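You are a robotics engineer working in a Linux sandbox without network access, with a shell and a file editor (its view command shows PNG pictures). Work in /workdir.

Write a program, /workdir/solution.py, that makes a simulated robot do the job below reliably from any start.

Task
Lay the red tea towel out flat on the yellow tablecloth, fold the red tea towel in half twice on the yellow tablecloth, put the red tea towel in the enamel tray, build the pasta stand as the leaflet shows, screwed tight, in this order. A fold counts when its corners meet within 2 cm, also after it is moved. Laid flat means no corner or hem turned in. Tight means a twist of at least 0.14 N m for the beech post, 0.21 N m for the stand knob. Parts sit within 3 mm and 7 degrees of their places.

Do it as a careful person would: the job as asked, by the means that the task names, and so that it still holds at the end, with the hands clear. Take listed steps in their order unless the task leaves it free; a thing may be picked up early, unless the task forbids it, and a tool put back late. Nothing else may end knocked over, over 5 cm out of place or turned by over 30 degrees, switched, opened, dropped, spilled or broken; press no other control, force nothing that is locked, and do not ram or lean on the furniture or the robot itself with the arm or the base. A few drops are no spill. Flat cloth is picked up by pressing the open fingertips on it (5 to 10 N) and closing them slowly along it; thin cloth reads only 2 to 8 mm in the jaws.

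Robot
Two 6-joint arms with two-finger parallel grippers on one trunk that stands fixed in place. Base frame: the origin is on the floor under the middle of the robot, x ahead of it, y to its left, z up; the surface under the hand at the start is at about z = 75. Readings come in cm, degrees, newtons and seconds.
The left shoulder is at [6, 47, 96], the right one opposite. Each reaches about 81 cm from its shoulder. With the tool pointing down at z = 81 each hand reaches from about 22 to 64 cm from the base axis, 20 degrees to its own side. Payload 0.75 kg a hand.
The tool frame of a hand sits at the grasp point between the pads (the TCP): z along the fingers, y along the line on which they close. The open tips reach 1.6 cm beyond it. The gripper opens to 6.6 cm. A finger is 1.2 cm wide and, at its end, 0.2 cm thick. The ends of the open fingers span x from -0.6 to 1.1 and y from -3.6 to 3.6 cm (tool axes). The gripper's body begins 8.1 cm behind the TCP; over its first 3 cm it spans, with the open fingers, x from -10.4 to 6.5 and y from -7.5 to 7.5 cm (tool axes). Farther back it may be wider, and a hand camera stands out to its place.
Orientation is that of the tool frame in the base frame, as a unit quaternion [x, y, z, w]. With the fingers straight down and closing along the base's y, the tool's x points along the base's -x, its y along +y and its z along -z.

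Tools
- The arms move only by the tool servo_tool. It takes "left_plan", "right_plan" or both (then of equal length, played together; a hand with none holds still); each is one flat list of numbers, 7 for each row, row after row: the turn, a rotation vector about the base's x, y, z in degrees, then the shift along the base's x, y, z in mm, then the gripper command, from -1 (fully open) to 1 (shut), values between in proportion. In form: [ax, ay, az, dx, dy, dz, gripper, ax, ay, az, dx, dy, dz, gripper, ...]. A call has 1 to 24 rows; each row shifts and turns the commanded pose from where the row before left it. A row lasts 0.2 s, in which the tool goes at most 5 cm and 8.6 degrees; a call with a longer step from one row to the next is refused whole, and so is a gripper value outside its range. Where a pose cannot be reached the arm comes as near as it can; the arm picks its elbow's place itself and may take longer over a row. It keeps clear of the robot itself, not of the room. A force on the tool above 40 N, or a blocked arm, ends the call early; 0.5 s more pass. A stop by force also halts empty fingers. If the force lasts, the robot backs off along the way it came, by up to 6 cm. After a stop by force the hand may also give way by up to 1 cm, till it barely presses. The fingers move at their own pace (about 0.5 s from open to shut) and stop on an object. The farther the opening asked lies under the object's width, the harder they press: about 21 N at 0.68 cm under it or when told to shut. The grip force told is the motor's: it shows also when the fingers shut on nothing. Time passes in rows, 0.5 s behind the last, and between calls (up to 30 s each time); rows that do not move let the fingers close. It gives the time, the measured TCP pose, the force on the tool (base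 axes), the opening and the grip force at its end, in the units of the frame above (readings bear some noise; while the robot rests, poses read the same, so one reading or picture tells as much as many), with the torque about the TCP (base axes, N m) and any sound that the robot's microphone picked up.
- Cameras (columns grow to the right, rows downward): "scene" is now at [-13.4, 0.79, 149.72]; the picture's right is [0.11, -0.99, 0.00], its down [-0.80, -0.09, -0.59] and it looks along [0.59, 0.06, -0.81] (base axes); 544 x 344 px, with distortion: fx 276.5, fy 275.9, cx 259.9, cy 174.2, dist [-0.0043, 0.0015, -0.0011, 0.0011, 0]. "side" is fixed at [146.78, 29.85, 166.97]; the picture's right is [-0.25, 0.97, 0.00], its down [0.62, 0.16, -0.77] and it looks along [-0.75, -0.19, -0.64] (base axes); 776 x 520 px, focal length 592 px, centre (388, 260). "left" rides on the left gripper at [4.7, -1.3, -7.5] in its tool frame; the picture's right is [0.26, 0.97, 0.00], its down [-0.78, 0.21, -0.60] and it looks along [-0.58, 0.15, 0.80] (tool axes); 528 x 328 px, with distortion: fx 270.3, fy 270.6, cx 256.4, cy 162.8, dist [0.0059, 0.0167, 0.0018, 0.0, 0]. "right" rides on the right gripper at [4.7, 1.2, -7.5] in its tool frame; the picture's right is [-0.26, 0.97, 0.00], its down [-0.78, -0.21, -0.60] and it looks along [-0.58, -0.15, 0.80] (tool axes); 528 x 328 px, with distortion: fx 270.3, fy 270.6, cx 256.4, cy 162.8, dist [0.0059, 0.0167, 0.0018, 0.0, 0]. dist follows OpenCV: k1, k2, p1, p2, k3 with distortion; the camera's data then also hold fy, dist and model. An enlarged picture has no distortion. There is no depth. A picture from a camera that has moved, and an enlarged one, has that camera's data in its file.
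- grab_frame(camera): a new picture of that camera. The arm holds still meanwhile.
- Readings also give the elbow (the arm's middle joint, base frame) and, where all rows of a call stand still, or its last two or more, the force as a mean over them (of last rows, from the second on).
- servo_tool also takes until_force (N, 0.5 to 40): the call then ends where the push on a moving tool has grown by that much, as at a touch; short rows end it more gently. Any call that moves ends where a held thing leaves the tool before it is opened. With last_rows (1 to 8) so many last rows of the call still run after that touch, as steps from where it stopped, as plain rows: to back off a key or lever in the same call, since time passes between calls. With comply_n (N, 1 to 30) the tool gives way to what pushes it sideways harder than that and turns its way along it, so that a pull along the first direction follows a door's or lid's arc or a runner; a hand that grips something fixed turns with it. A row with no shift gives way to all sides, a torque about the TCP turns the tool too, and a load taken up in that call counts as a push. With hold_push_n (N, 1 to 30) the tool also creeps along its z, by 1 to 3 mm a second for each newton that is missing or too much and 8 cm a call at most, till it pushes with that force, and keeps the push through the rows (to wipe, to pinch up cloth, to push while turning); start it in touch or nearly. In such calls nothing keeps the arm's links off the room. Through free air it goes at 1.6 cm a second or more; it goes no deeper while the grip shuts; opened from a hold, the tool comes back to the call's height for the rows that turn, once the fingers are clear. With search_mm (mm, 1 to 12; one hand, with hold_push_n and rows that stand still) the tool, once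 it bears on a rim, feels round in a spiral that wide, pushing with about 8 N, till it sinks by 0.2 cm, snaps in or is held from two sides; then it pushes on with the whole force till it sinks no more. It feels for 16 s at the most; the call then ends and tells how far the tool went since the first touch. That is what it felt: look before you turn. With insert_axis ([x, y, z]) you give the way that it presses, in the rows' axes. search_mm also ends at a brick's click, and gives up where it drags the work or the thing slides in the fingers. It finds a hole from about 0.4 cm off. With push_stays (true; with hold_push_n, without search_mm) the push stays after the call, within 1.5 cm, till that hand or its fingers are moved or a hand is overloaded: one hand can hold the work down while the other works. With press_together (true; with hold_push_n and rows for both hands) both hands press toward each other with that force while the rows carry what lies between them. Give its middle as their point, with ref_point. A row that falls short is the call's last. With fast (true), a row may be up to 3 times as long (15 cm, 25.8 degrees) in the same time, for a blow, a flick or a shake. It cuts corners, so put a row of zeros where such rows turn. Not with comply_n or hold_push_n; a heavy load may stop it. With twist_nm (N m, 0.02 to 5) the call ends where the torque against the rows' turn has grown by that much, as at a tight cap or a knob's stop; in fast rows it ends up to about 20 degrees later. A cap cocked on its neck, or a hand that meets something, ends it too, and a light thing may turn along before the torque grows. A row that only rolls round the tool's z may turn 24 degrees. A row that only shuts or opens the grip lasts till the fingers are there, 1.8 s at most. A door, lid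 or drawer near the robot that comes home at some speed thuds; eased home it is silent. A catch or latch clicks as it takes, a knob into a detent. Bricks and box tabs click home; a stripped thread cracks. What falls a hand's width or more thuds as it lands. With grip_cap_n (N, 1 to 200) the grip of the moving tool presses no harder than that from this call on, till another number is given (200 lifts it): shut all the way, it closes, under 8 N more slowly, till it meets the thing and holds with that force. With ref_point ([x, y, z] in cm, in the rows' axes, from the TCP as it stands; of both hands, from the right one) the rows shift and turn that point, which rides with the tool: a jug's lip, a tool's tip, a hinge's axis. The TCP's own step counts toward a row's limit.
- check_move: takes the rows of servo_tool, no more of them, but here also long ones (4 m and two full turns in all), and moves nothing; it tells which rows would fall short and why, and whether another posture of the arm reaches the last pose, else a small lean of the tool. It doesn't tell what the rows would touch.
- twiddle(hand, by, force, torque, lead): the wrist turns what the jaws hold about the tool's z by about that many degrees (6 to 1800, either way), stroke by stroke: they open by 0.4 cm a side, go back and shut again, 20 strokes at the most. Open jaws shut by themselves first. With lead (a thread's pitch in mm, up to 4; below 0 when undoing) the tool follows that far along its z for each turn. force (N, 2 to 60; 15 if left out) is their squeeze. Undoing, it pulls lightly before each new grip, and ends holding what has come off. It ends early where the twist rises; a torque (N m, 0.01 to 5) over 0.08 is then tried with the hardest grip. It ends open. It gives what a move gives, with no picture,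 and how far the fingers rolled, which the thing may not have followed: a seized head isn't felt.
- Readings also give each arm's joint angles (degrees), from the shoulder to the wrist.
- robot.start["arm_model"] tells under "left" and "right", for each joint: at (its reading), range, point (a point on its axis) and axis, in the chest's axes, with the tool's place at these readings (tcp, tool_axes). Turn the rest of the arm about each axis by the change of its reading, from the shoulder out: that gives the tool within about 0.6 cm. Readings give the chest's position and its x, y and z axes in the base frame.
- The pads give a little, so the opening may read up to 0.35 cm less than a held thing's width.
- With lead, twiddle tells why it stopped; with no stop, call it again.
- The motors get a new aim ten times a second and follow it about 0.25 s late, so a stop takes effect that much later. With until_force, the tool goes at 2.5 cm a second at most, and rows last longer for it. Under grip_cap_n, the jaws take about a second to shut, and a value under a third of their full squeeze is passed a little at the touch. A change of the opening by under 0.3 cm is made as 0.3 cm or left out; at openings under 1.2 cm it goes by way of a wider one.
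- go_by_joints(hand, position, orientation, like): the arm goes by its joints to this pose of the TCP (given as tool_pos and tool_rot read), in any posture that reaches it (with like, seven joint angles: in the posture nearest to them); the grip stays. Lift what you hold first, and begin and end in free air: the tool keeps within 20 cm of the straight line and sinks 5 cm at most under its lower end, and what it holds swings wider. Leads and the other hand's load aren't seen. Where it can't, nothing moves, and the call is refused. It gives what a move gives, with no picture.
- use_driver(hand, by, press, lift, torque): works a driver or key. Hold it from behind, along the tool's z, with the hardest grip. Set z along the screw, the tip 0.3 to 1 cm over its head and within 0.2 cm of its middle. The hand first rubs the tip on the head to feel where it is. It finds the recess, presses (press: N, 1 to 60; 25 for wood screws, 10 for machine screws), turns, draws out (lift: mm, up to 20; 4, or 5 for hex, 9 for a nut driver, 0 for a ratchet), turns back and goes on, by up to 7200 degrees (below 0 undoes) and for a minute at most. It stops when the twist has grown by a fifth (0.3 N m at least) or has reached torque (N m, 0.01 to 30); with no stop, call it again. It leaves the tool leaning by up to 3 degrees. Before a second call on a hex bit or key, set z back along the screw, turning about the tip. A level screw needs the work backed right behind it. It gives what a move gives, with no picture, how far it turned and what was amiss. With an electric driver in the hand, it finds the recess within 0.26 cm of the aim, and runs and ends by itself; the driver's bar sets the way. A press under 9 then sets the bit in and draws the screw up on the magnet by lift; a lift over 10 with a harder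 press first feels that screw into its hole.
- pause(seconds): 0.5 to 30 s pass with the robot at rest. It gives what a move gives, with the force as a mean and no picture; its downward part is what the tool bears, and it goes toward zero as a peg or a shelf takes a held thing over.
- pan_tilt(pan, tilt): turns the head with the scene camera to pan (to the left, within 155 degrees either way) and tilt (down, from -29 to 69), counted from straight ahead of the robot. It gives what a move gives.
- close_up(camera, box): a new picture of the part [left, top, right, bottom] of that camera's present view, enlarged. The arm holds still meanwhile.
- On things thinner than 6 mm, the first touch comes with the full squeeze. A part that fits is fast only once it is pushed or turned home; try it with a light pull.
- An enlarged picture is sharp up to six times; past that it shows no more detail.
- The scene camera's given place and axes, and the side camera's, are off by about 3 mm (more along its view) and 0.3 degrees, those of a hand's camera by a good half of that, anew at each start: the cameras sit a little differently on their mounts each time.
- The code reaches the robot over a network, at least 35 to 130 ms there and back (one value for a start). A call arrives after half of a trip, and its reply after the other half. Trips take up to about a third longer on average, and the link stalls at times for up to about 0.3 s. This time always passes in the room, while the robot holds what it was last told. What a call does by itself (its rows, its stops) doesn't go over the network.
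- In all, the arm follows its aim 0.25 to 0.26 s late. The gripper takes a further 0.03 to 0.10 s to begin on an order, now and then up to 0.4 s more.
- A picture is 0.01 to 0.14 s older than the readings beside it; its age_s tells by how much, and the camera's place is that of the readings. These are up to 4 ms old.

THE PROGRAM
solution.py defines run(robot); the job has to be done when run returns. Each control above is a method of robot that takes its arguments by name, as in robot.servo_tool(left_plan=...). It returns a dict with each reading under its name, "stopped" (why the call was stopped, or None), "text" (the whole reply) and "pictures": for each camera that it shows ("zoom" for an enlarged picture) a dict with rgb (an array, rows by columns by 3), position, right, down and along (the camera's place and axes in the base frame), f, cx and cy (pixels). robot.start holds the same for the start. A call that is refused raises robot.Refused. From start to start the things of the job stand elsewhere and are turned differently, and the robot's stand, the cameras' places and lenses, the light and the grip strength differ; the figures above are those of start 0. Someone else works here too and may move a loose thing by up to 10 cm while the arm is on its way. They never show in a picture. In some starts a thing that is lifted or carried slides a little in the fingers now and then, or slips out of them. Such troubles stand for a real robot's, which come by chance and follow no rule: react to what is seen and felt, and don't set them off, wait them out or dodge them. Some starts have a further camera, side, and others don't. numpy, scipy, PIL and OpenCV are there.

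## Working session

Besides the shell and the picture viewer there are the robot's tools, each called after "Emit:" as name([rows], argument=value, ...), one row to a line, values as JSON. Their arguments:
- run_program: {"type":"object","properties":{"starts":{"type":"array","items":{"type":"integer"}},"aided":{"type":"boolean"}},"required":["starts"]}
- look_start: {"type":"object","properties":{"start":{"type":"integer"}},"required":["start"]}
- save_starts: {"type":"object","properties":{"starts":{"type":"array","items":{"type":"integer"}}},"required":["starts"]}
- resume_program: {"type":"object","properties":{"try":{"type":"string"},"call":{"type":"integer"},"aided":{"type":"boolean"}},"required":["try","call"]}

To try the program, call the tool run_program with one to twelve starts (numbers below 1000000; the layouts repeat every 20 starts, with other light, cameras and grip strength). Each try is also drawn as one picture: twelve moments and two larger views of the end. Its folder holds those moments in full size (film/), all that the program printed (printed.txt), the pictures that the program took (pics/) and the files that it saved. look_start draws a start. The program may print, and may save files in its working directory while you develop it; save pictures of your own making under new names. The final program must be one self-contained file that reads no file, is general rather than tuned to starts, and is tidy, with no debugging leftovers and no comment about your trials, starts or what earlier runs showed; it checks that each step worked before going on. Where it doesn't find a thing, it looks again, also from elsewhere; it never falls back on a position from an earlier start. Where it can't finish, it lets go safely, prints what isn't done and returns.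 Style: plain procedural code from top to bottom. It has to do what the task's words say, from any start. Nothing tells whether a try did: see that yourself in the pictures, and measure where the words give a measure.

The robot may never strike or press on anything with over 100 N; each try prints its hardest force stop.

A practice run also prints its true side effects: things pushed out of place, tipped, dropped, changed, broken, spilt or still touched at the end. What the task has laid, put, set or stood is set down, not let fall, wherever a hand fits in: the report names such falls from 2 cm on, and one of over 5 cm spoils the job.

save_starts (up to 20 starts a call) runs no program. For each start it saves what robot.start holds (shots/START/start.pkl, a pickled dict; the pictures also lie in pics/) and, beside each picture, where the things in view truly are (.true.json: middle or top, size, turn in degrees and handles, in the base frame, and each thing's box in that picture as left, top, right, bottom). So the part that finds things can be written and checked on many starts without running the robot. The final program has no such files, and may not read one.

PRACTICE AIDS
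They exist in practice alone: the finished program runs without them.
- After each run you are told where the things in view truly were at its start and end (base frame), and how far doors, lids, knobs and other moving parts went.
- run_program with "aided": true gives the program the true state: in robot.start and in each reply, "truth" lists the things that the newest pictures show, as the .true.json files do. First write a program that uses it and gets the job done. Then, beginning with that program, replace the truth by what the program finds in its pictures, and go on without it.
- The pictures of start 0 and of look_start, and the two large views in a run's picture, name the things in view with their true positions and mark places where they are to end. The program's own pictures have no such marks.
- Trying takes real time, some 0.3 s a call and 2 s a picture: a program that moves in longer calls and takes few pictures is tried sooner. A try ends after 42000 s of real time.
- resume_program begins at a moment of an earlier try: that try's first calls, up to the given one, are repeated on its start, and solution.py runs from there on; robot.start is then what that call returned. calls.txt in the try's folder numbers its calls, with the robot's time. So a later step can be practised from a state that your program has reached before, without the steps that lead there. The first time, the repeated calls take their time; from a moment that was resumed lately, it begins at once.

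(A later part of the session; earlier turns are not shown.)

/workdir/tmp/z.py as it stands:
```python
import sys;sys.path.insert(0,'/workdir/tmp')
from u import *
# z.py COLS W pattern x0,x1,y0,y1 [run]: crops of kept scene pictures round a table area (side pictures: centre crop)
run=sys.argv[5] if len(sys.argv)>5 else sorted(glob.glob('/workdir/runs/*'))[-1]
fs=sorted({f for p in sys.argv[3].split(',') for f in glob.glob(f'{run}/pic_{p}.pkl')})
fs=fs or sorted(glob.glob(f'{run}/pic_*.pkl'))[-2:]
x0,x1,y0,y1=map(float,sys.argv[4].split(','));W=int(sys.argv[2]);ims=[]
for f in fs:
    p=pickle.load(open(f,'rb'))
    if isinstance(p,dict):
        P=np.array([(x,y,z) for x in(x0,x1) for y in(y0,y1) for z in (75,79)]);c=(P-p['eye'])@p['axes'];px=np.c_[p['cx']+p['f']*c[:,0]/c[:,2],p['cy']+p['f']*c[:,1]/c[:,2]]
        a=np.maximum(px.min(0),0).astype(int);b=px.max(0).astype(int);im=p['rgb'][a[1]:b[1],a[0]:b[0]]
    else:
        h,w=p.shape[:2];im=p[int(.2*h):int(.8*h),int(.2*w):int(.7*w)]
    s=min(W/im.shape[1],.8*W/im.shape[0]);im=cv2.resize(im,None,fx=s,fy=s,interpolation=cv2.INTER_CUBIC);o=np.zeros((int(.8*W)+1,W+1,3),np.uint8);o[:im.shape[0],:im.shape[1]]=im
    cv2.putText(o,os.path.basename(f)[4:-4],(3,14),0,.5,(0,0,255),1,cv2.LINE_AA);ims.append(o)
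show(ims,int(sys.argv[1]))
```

```bash
cd /workdir && cat runs/031_start0/log.txt | cut -c1-170 && python3 tmp/z.py 4 400 '*turned_s,*fold1*,*pinchedr*,*pinched2*,*up2*,*down2_s,*fold2*,*empty*' 22,53,11,35
```

```text
[100#52 1] flat (array([24.2, 13.8, 75.1, 61.9, 12.8, 75.1, 61.4, 40.8, 75.1, 24.6, 41.4, 75.9]), 1.0, 76.5) seen [61.  40.8 25.2 40.8 24.6 14.  61.6 13. ] 1010.04
[100#53 1] [43.01 14.75 75.1 ] [42.59 38.65 75.1 ]
[110#58 31]     press left [42.5 38.6 75.1] t-0.70 o6.59 F[-0.2  0.6 12.7] right [43.  14.5 75.7] t-0.26 o6.48 F[-5.  -6.  10.3]
[111#59 38]     press left [42.4 38.6 75.1] t-0.61 o6.59 F[ 0.1  0.8 10.3] right [43.  14.5 75.7] t-0.28 o6.44 F[-10.1 -11.7  14.2]
[112#60 46]     press left [42.4 38.7 75.1] t-0.30 o6.55 F[-4.2  0.5  6.7] right [43.  14.5 75.8] t0.10 o6.52 F[-9.6 -9.8 10.6]
[113#61 54]     press left [42.4 38.7 75.1] t-0.27 o6.55 F[-7.7  2.  12.1] right [43.  14.5 75.8] t-0.06 o6.48 F[-7.8 -8.8 11.4]
[121#62 95]     pinched left [42.7 38.5 75.1] t-0.27 o0.29 F[-3.4  0.2 12. ] right [43.8 14.4 75.7] t0.01 o0.72 F[-0.6 -3.9 12. ]
[121#63 96] pinched (array([28.4, 13.2, 75.1, 60.9, 13. , 75.1, 60.1, 41.2, 75.1, 27.9, 41. , 75.7]), 0.87, 77.1) seen [59.8 41.  28.4 41.2 28.8 13.4 60.  17.2] 836.12
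[124#64 111]     up left [43.4 39.1 95.6] t-0.02 o0.29 F[-1.1 -0.2 -3.7] right [43.3 14.6 94.8] t-21.90 o0.25 F[-2.  -1.6 -3. ]
[124#65 112] up (array([45.3, 16. , 78.6, 43.7, 13.6, 77.7, 45. , 40.4, 76.9, 45. , 43.2, 81. ]), 0.1, 97.3) seen [47.  14.2 64.2 21.  65.2 55.8 47.4 41.6] 595.4
[130#68 146]     turned left [50.1 34.5 95.5] t10.53 o0.29 F[ 7.1 -2.8  1. ] right [25.3 30.6 94.9] t50.73 o0.25 F[5.  8.4 0.2]
[130#69 147] turned (array([25.8, 31.8, 80.3, 24.3, 32.4, 77.5, 51.3, 33.8, 76.7, 53.1, 34.8, 80.6]), 0.12, 97.2) seen [58.4 45.4 37.8 43.8 29.6 35.2 60.  42.4] 105.48
[132#71 157]     down left [49.8 15.8 77.7] t12.42 o0.29 F[-7.9  6.9 -0.1] right [24.8 14.4 78.1] t25.85 o0.22 F[-3.4 -9.3  0.9]
[132#72 158] down (array([25.1, 30.6, 75.3, 23.1, 31.4, 75.4, 50.7, 33.2, 75.1, 52.9, 30.2, 75.8]), 0.53, 79.5) seen [25.2 15.8 52.6 17.8 50.4 33.  23.4 31.4] 448.0
[139#76 174] fold1 (array([25.1, 30.6, 75.3, 23.1, 31.4, 75.4, 50.7, 33.2, 75.1, 52.9, 30.2, 75.8]), 0.55, 76.9) seen [50.4 33.  23.4 31.4 24.6 12.8 52.8 14.2] 553.84
[139#77 175] checkpoint fold1
[139#78 175] [36.9  32.35 75.25] [37.35 14.5  75.25] [36.95 30.21 75.25]
[145#81 187]     press left [31.3 59.1 92.8] t-1.13 o2.95 F[4.9 2.2 0.6] right [37.6 14.6 75.6] t-0.05 o6.59 F[-5.4 -9.6  7.9]
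[154#82 222]     pinchedr left [31.3 59.1 92.8] t-1.13 o2.95 F[ 5.5  2.4 -0.4] right [37.4 15.3 75.6] t-0.60 o0.68 F[-5.4 -4.3 12.2]
[154#83 224] pinchedr (array([25.3, 29.2, 75.3, 23. , 30.4, 75.2, 50.8, 33.4, 75.1, 53. , 30.2, 75.8]), 0.5, 80.8) seen [46.4 14.6 50.6 33.2 23.4 30.4 27.8 17.6] 424.36
[161#87 255]     press left [36.9 30.1 75.1] t-0.13 o4.97 F[-2.7  0.9 17.2] right [37.4 15.3 75.6] t-0.65 o0.68 F[-4.2 -2.8  9.7]
[164#88 270]     pinched2 left [37.  30.1 75.2] t-0.34 o0.68 F[ 3.5 -1.7 11.8] right [37.4 15.3 75.6] t-0.65 o0.68 F[-4.1 -4.  11.2]
[164#89 271] pinched2 (array([28.1, 30.2, 75.3, 24.7, 31.4, 75.2, 49.4, 34.2, 75.1, 51.2, 32. , 75.8]), 0.45, 80.9) seen [51.2 31.8 24.8 31.4 28.4 18.6 46.  16.8] 351.36
[167#91 286]     up2 left [41.1 31.1 89.7] t0.04 o0.25 F[-0.8 -1.4 -3.8] right [41.8 15.1 89.4] t-19.74 o0.18 F[-1.1 -0.5 -3. ]
[167#92 286] up2 (array([41.9, 30.2, 81.1, 28.9, 18.4, 75.3, 48.8, 30.8, 75.1, 42. , 32.2, 75.8]), 0.29, 91.2) seen [40.  11.6 56.8 20.8 53.6 38.  33.2 27. ] 429.12
[170#94 301]     down2 left [27.2 30.6 78.7] t-0.31 o0.25 F[ 4.6 -4.1 -2.9] right [27.6 14.6 78.9] t-8.44 o0.18 F[0.7 1.5 1.8]
[170#95 302] down2 (array([34.9, 29.8, 75.4, 28.3, 18. , 75.4, 47.9, 26.8, 75.1, 40.1, 33.8, 75.5]), 0.34, 80.8) seen [28.8 16.6 43.8 16.8 47.6 26.6 28.6 32. ] 166.88
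[176#99 316] fold2 (array([35. , 29.8, 75.1, 28.3, 18. , 75.2, 47.9, 26.8, 75.1, 40.2, 33.6, 75.6]), 0.36, 80.7) seen [40.  33.6 24.4 29.4 29.6 13.8 44.  14.8] 325.56
[176#100 317] checkpoint fold2
```

View /workdir/tmp/m.png

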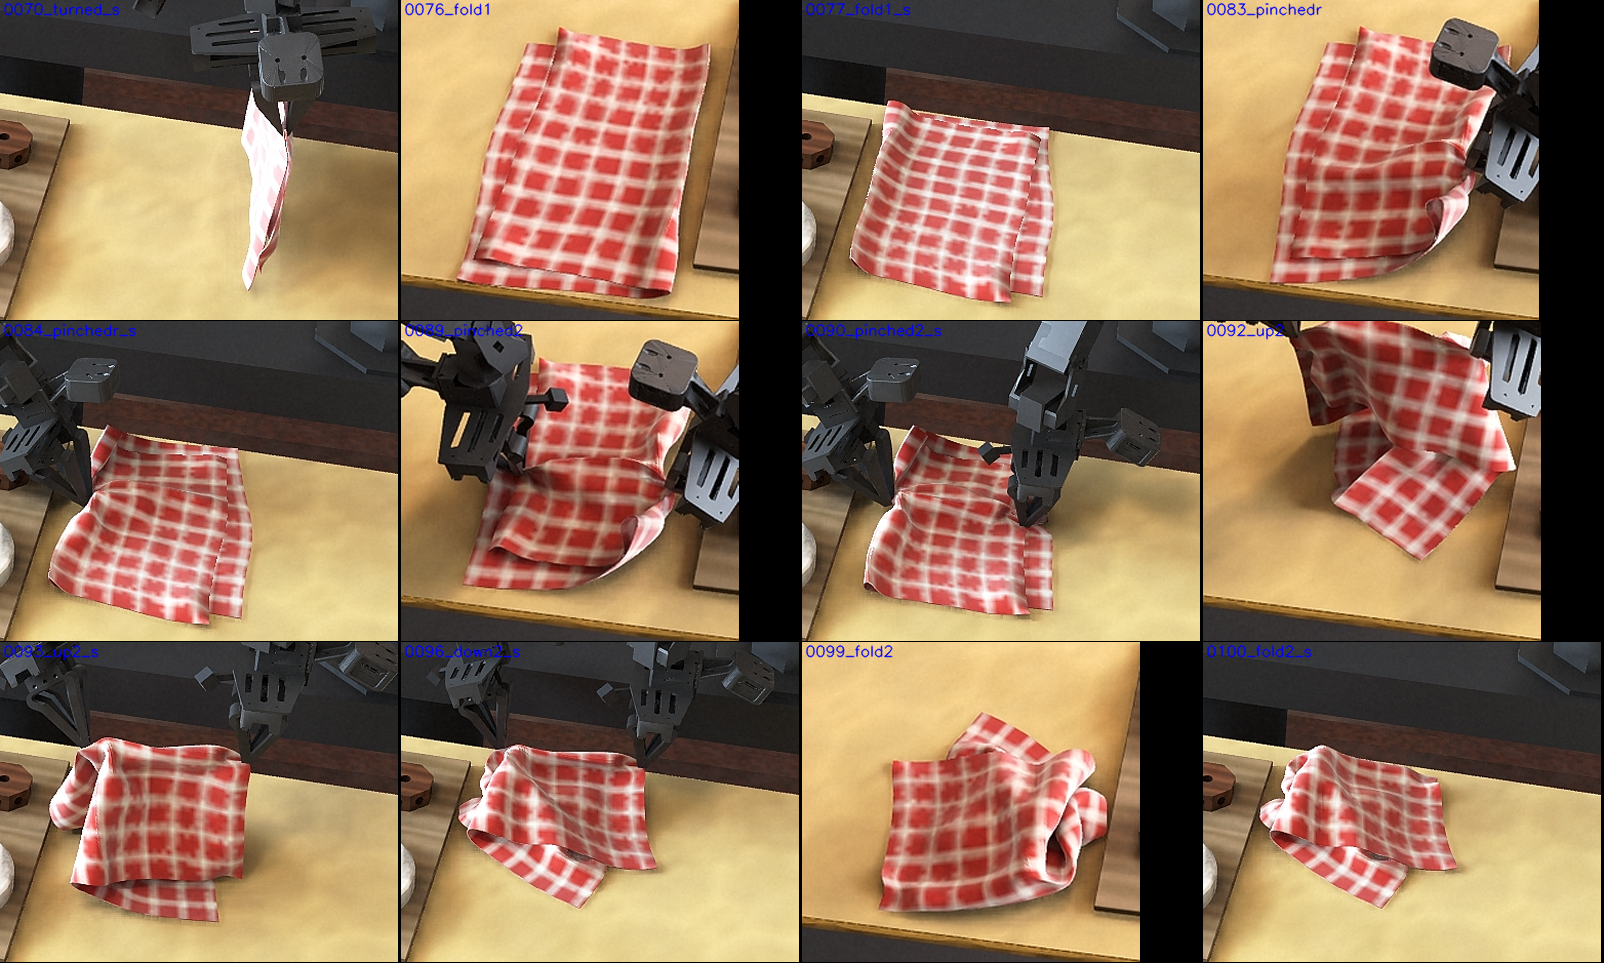

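```bash
cd /workdir && ls src tmp runs | head -150 && wc -l src/*.py
```

```text
runs:
002_start0
003_start0
004_start0
004_start4
005_start0
006_start3
007_start3
008_start0
009_start2
009_start3
009_start6
009_start7
009_start9
010_start2
011_start0
012_start0
013_start0
014_start0
015_start0
016_start0
017_start0
018_start0
019_start0
020_start0
021_start0
022_start0
023_start0
024_start0
025_start0
026_start0
027_start0
028_start0
029_start0
030_start0
031_start0

src:
_e.py
cloth.py
core.py
dev.py
e1.py
e10.py
e11.py
e12.py
e13.py
e14.py
e15.py
e16.py
e17.py
e2.py
e3.py
e4.py
e5.py
e6.py
e7.py
e8.py
e9.py
exp1.py
exp2.py
parts.py
towel.py
vision.py
x.py

tmp:
a.png
b.png
d1.py
dry.py
err0.pkl
err4.pkl
m.png
mont.py
o.txt
pnp0.py
t1.py
t10.py
t11.py
t12.py
t13.py
t2.py
t3.py
t4.py
t5.py
t6.py
t7.py
t8.py
t9.py
u.py
v.py
z.py
    67 src/_e.py
    98 src/cloth.py
   360 src/core.py
    41 src/dev.py
    34 src/e1.py
    30 src/e10.py
    36 src/e11.py
    31 src/e12.py
    25 src/e13.py
    21 src/e14.py
    37 src/e15.py
    42 src/e16.py
    22 src/e17.py
    28 src/e2.py
    33 src/e3.py
    40 src/e4.py
    71 src/e5.py
    56 src/e6.py
    24 src/e7.py
    23 src/e8.py
    25 src/e9.py
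    35 src/exp1.py
    26 src/exp2.py
   213 src/parts.py
   150 src/towel.py
   355 src/vision.py
    25 src/x.py
  1948 total
```

```bash
cd /workdir && cat src/core.py
```

```text
import cv2
import numpy as np
from scipy import fft
from scipy.optimize import least_squares
from scipy.spatial import ConvexHull
from scipy.spatial.transform import Rotation

# Lengths are in cm and angles in degrees, in the base frame as the scene camera sees it.
HANDS = ("left", "right")
JOINTS = [0, 1, 3, 4, 5, 6]
UP = np.array([0.0, 0.0, 1.0])
ORIGIN = np.zeros(3)
LEVEL = np.eye(3)
TABLE = 75.0
OPEN = 6.6
TIP = 1.6
REACH = 59.5  # from the shoulder to the wrist
PLAY = np.array([0.12, 1.05, 0.33, 0.1, 0.12, 0.12])  # how far each joint trails its aim by friction

S = {}  # what is known of the robot and the things


class Failed(Exception):
    """A step could not be done."""


# ---------------------------------------------------------------- geometry

def vec(*a):
    return np.array(a, float)


def unit(v):
    v = np.asarray(v, float)
    return v / (np.linalg.norm(v, axis=-1, keepdims=True) + 1e-12)


def norm(v):
    return float(np.linalg.norm(v))


def rot(v):
    """Rotation matrix of a rotation vector."""
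    return cv2.Rodrigues(np.radians(np.asarray(v, float)))[0]


def rotvec(R):
    return Rotation.from_matrix(R).as_rotvec(degrees=True)


def turn_onto(a, b):
    """The smallest rotation that takes the direction a to b."""
    normal = np.cross(unit(a), unit(b))
    return rot(unit(normal) * angle(a, b))


def angle(a, b):
    return float(np.degrees(np.arccos(np.clip(unit(a) @ unit(b), -1, 1))))


def heading(yaw):
    return vec(np.cos(np.radians(yaw)), np.sin(np.radians(yaw)), 0)


def bearing(v):
    return float(np.degrees(np.arctan2(v[1], v[0])))


def wrap(a, period=360):
    return (a + period / 2) % period - period / 2


def at_height(p, z):
    return vec(p[0], p[1], z)


def apart(a, b):
    """Level distance."""
    return float(np.hypot(a[0] - b[0], a[1] - b[1]))


def tool(yaw, lean=0.0):
    """Fingers down, the hand camera looking toward yaw, the fingers leaning that way by lean."""
    return rot(yaw * UP) @ rot((0, -lean, 0)) @ np.diag([-1.0, 1.0, -1.0])


# ---------------------------------------------------------------- arm model

def forward(hand, q):
    """Tool position, tool axes and Jacobian at the joint angles q, as the motors tell them."""
    m = S["model"][hand]
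    R, t = LEVEL, ORIGIN
    axes, points = [], []
    for a, c, d in zip(m["axis"], m["point"], q - m["at"]):
        axes.append(R @ a)
        points.append(R @ c + t)
        turn = rot(a * d)
        R, t = R @ turn, t + R @ (c - turn @ c)
    p, axes = R @ m["tcp"] + t, np.array(axes)
    return p, R @ m["axes"], np.vstack([np.radians(np.cross(axes, p - np.array(points))).T, axes.T])


def actual(hand, q, errors=None):
    """The same for the real arm: errors holds its joint offsets, its base's shift and tilt, and its sag."""
    e = S["errors"][hand] if errors is None else errors
    upper, fore, wrist = np.sin(np.radians([q[1] + 11, q[1] + q[2], q[1] + q[2] + q[4]]))
    p, R, J = forward(hand, q + e[:6] + vec(0, e[11] * (upper + fore - 1.4) / 2, e[12] * (fore - 1), 0, e[13] * wrist, 0))
    tilt = rot((e[9], e[10], 0))
    return tilt @ (p - shoulder(hand)) + shoulder(hand) + e[6:9], tilt @ R, J


def shoulder(hand):
    return S["model"][hand]["point"][1]


def inverse(hand, p, R, q, model=actual, stiff=0.3):
    """Joint angles near q for a tool pose, and whether they reach it."""
    low, high = S["model"][hand]["range"].T
    weight = vec(1, 1, 1, stiff, stiff, stiff)
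    q = np.array(q, float)
    for _ in range(40):
        p0, R0, J = model(hand, q)
        e = np.r_[p - p0, rotvec(R @ R0.T)] * weight
        if norm(e) < 0.002:
            break
        J = J * weight[:, None]
        step = np.linalg.solve(J.T @ J + 1e-4 * np.eye(6), J.T @ e)
        q = np.clip(q + step * min(1, 20 / (abs(step).max() + 1e-9)), low + 3, high - 3)
    return q, norm(e) < 0.05


def posture(hand, p, R):
    """Joint angles with the elbow up and the wrist bent down for a tool pose, or None."""
    m = S["model"][hand]
    way = bearing(p - 20 * R[:, 2] - shoulder(hand))
    base = m["at"][0] + wrap(way - bearing(m["point"][4] - shoulder(hand))) * np.sign(m["axis"][0][2])
    seeds = [vec(base, 25, 70, 0, 70, roll) for roll in range(-150, 151, 30)]
    q, reached = inverse(hand, p, R, min(seeds, key=lambda s: norm(rotvec(forward(hand, s)[1] @ R.T))))
    return q if reached and q[2] > 18 and q[4] > 12 and abs(q[3]) < 110 else None


def setup(robot):
    start = robot.start
    S.clear()
    S.update(robot=robot, model={}, errors={}, mount={}, lens={}, q={}, slack={}, grip={}, opening={}, force={}, sights={})
    origin, axes = vec(*start["chest position"]), np.array(start["chest axes"], float).T
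    for hand in HANDS:
        m = start["arm_model"][hand]
        S["model"][hand] = dict(
            at=vec(*m["at"])[JOINTS], range=np.array(m["range"])[JOINTS],
            point=np.array(m["point"])[JOINTS] @ axes.T + origin, axis=unit(np.array(m["axis"])[JOINTS] @ axes.T),
            tcp=axes @ m["tcp"] + origin, axes=Rotation.from_matrix(axes @ np.array(m["tool_axes"]).T).as_matrix())
        S["errors"][hand], S["slack"][hand], S["sights"][hand] = np.zeros(14), np.zeros(6), []
        S["grip"][hand] = start[hand + "_opening"]
    note(start)


def note(reply):
    """Keeps the readings of a reply; the joint angles are sharpened by the finer tool readings."""
    for hand in HANDS:
        if hand + "_tool_pos" in reply:
            q = vec(*reply[hand + "_joint angles"])[JOINTS]
            p, R, J = forward(hand, q)
            e = np.r_[reply[hand + "_tool_pos"] - p, rotvec(Rotation.from_quat(reply[hand + "_tool_rot"]).as_matrix() @ R.T)]
            weight = vec(5, 5, 5, 1, 1, 1)
            J = J * weight[:, None]
            S["q"][hand] = q + np.linalg.solve(J.T @ J + np.eye(6), J.T @ (e * weight))
            S["opening"][hand] = reply[hand + "_opening"]
            S["force"][hand] = vec(*reply.get(hand + "_mean force", reply[hand + "_contact_force"]))
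            S["reply"] = reply
    return reply


def call(name, **args):
    return note(getattr(S["robot"], name)(**args))


def pose(hand):
    return actual(hand, S["q"][hand])[:2]


# ---------------------------------------------------------------- moving

def row(a, b, opening, share=1.0):
    """A row of servo_tool that goes that share of the way from the aim a to the aim b."""
    turn, shift = rotvec(b[1] @ a[1].T), 10 * (b[0] - a[0])
    return [float(v) for v in (*turn * share, *shift * share, np.clip(1 - 2 * opening / OPEN, -1, 1))]


def still(openings):
    """Rows in which only the fingers move."""
    return sum((row((ORIGIN, LEVEL), (ORIGIN, LEVEL), opening) for opening in openings), [])


def follow(ways, openings=None, rest=1, free=True, **options):
    """Takes the arms along ways, {hand: [joint angles, ...]}, in step, leading each joint by its friction.

    With free false, what an arm falls short of its way is remembered as the push that it keeps up.
    """
    S["grip"].update(openings or {})
    targets, plans, size = {}, {hand: [] for hand in ways}, 3 if options.get("fast") else 1
    for hand, way in ways.items():
        q, slack = S["q"][hand], S["slack"][hand]
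        targets[hand] = [q + slack]
        for k, step in enumerate(way):
            slack = np.clip(np.clip(slack, -PLAY, PLAY) + PLAY * (step - q) / 0.03, -PLAY, PLAY)
            targets[hand] += [q + slack] * (k == 0) + [step + slack]
            q = step
    aims = {hand: [forward(hand, q) for q in qs] for hand, qs in targets.items()}
    if all(abs(qs[1] - qs[0]).max() < 0.5 for qs in targets.values()):
        aims = {hand: poses[:1] + poses[2:] for hand, poses in aims.items()}
    for k in range(1, min(map(len, aims.values()))):
        whole = [row(poses[k - 1], poses[k], 0) for poses in aims.values()]
        n = int(max(max(norm(r[:3]) / 8.4, norm(r[3:6]) / 49) for r in whole) / size) + 1
        for hand, poses in aims.items():
            plans[hand] += row(poses[k - 1], poses[k], S["grip"][hand], 1 / n) * n
    plans = {hand + "_plan": rows + still([S["grip"][hand]] * rest) for hand, rows in plans.items()}
    for first in range(0, min(map(len, plans.values())), 24 * 7):
        reply = call("servo_tool", **{name: rows[first:first + 24 * 7] for name, rows in plans.items()}, **options)
        if reply["stopped"]:
            break
    for hand in ways:
        slack = targets[hand][-1] - S["q"][hand]
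        S["slack"][hand] = np.zeros(6) if reply["stopped"] else np.clip(slack, -PLAY, PLAY) if free else slack
    return reply


def lines(paths, step=3.0):
    """Joint angles along straight lines from where the tools are through their poses, {hand: [(p, R), ...]}, in step."""
    paths = {hand: [pose(hand), *poses] for hand, poses in paths.items()}
    ways = {hand: [S["q"][hand]] for hand in paths}
    for leg in range(1, min(map(len, paths.values()))):
        legs = {hand: (*path[leg - 1], path[leg][0] - path[leg - 1][0], rotvec(path[leg][1] @ path[leg - 1][1].T)) for hand, path in paths.items()}
        n = int(max(max(norm(by) / step, norm(turn) / min(max(7.5, 1.6 * step), 4 * step)) for _, _, by, turn in legs.values())) + 1
        for hand, (p, R, by, turn) in legs.items():
            for k in range(1, n + 1):
                q, reached = inverse(hand, p + by * k / n, rot(turn * k / n) @ R, ways[hand][-1])
                if not reached and norm(actual(hand, q)[0] - p - by * k / n) > 0.7:
                    raise Failed(f"the {hand} arm does not reach {np.round(p + by).tolist()}")
                ways[hand].append(q)
    return {hand: way[1:] for hand, way in ways.items()}


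def carry(paths, step=2.5, least=0.08, **options):
    """Takes what the hands hold along their paths, and tells whether they still hold it."""
    ways = lines(paths, step)
    for _ in range(4):
        stopped = follow(ways, **options)["stopped"]
        if not stopped or min(S["opening"][hand] for hand in ways) < least:
            break
        done = int(np.argmin(sum(np.linalg.norm(np.array(way) - S["q"][hand], axis=1) for hand, way in ways.items())))
        ways = {hand: way[min(done + 1, len(way) - 1):] for hand, way in ways.items()}
    return min(S["opening"][hand] for hand in ways) >= least


def straight(hand, poses, step=3.0):
    return lines({hand: poses}, step)[hand]


def move(hand, p, R=None, step=3.0, opening=None, **options):
    R = pose(hand)[1] if R is None else R
    return follow({hand: straight(hand, [(np.array(p, float), R)], step)}, None if opening is None else {hand: opening}, **options)


def shift(hand, by, **options):
    return move(hand, pose(hand)[0] + by, **options)


def drawn_in(hand, p, R):
    """The point p, drawn level toward the shoulder as far as it takes to reach it."""
    arm = p - 20 * R[:, 2] - shoulder(hand)
    room = np.sqrt(REACH ** 2 - arm[2] ** 2)
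    return p - at_height(arm, 0) * max(0, 1 - room / apart(arm, ORIGIN))


def column(hand, q, height, step):
    """Joint angles that take the tool straight up from where it is at q to height."""
    p, R, _ = actual(hand, q)
    way = [q]
    for z in np.linspace(p[2], height, int(max(height - p[2], 0) / step + 0.9) + 1)[1:]:
        way.append(inverse(hand, drawn_in(hand, at_height(p, z), R), R, way[-1])[0])
    return way


def route(hand, p, R, height, step):
    """Joint angles that take the tool up to height, across by the joints, and down to the pose."""
    goal = posture(hand, np.array(p, float), R)
    if goal is None:
        raise Failed(f"the {hand} arm does not reach {np.round(p).tolist()}")
    way, down = column(hand, S["q"][hand], height, step), column(hand, goal, height, step)[::-1]
    q0, a, b = way[-1], actual(hand, way[-1])[0], actual(hand, down[0])[0]
    n = int(max(1.2 * norm(b - a) / step, abs(down[0] - q0).max() / (2 * step))) + 1
    for k in range(1, n + 1):
        q = q0 + (down[0] - q0) * k / n
        here, axes, _ = actual(hand, q)
        way.append(inverse(hand, at_height(here, max(here[2], a[2] + (b[2] - a[2]) * k / n)), axes, q)[0])
    return way[1:] + down[1:]


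def together(ways, openings=None, **options):
    """Follows ways of unequal length."""
    n = max(map(len, ways.values()))
    return follow({hand: way + way[-1:] * (n - len(way)) for hand, way in ways.items()}, openings, **options)


def travel(goals, height=0.0, step=4.5, opening=None, **options):
    """Takes the tools through free air, at height or above, to their poses, {hand: (p, R)}."""
    openings = None if opening is None else dict.fromkeys(goals, opening)
    return together({hand: route(hand, p, R, height, step) for hand, (p, R) in goals.items()}, openings, **options)


def rise(hands, height, step=4.0, **options):
    return together({hand: column(hand, S["q"][hand], height, step) for hand in hands}, **options)


def settle(hand, p, R, within=0.06, point=ORIGIN, tries=6):
    """Brings the tool, and most exactly its point (tool axes), to the pose against the joints' friction."""
    for _ in range(tries):
        here, axes, J = actual(hand, S["q"][hand])
        off, turned = p + R @ point - here - axes @ point, rotvec(R @ axes.T)
        if norm(off) < within and norm(turned) < 0.35 + 3 * within:
            return True
        if norm(off) > 0.6 or norm(turned) > 1.5:
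            move(hand, p, R, step=0.8)
            continue
        J = np.vstack([J[:3] + np.radians(np.cross(J[3:].T, axes @ point)).T, 0.09 * J[3:]])
        wanted, best = np.r_[off, 0.09 * turned], None
        for choice in range(1, 64):
            used = np.array([choice >> j & 1 for j in range(6)], bool)
            step = np.zeros(6)
            step[used] = np.linalg.lstsq(J[:, used], wanted, rcond=None)[0]
            jumps = np.maximum(0.14 - abs(step), 0) * used * np.linalg.norm(J, axis=0)
            cost = norm(J @ step - wanted) ** 2 + jumps @ jumps + 1e-4 * used.sum()
            if best is None or cost < best[0]:
                best = cost, step
        follow({hand: [S["q"][hand] + best[1]]})
    return False


def reach(goals, within=0.4, step=3.0, **options):
    """Moves straight to the poses, {hand: (p, R)}, and moves on if the soft joints leave a tool short of its pose."""
    for _ in range(3):
        reply = follow(lines({hand: [goal] for hand, goal in goals.items()}, step), **options)
        goals = {hand: goal for hand, goal in goals.items() if norm(pose(hand)[0] - goal[0]) > within}
        if reply["stopped"] or not goals:
            break
    return reply


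def pushed(hand, way):
    """Notes that the joints are loaded by a push of the tool along way."""
    torque = actual(hand, S["q"][hand])[2][:3].T @ unit(way)
    S["slack"][hand] = PLAY * np.clip(torque / 0.1, -1, 1)


def grip(hand, opening, **options):
    """Moves only the fingers, and returns the opening that they reach."""
    S["grip"][hand] = opening
    call("servo_tool", **{hand + "_plan": still([opening] * 2)}, **options)
    return S["opening"][hand]
```

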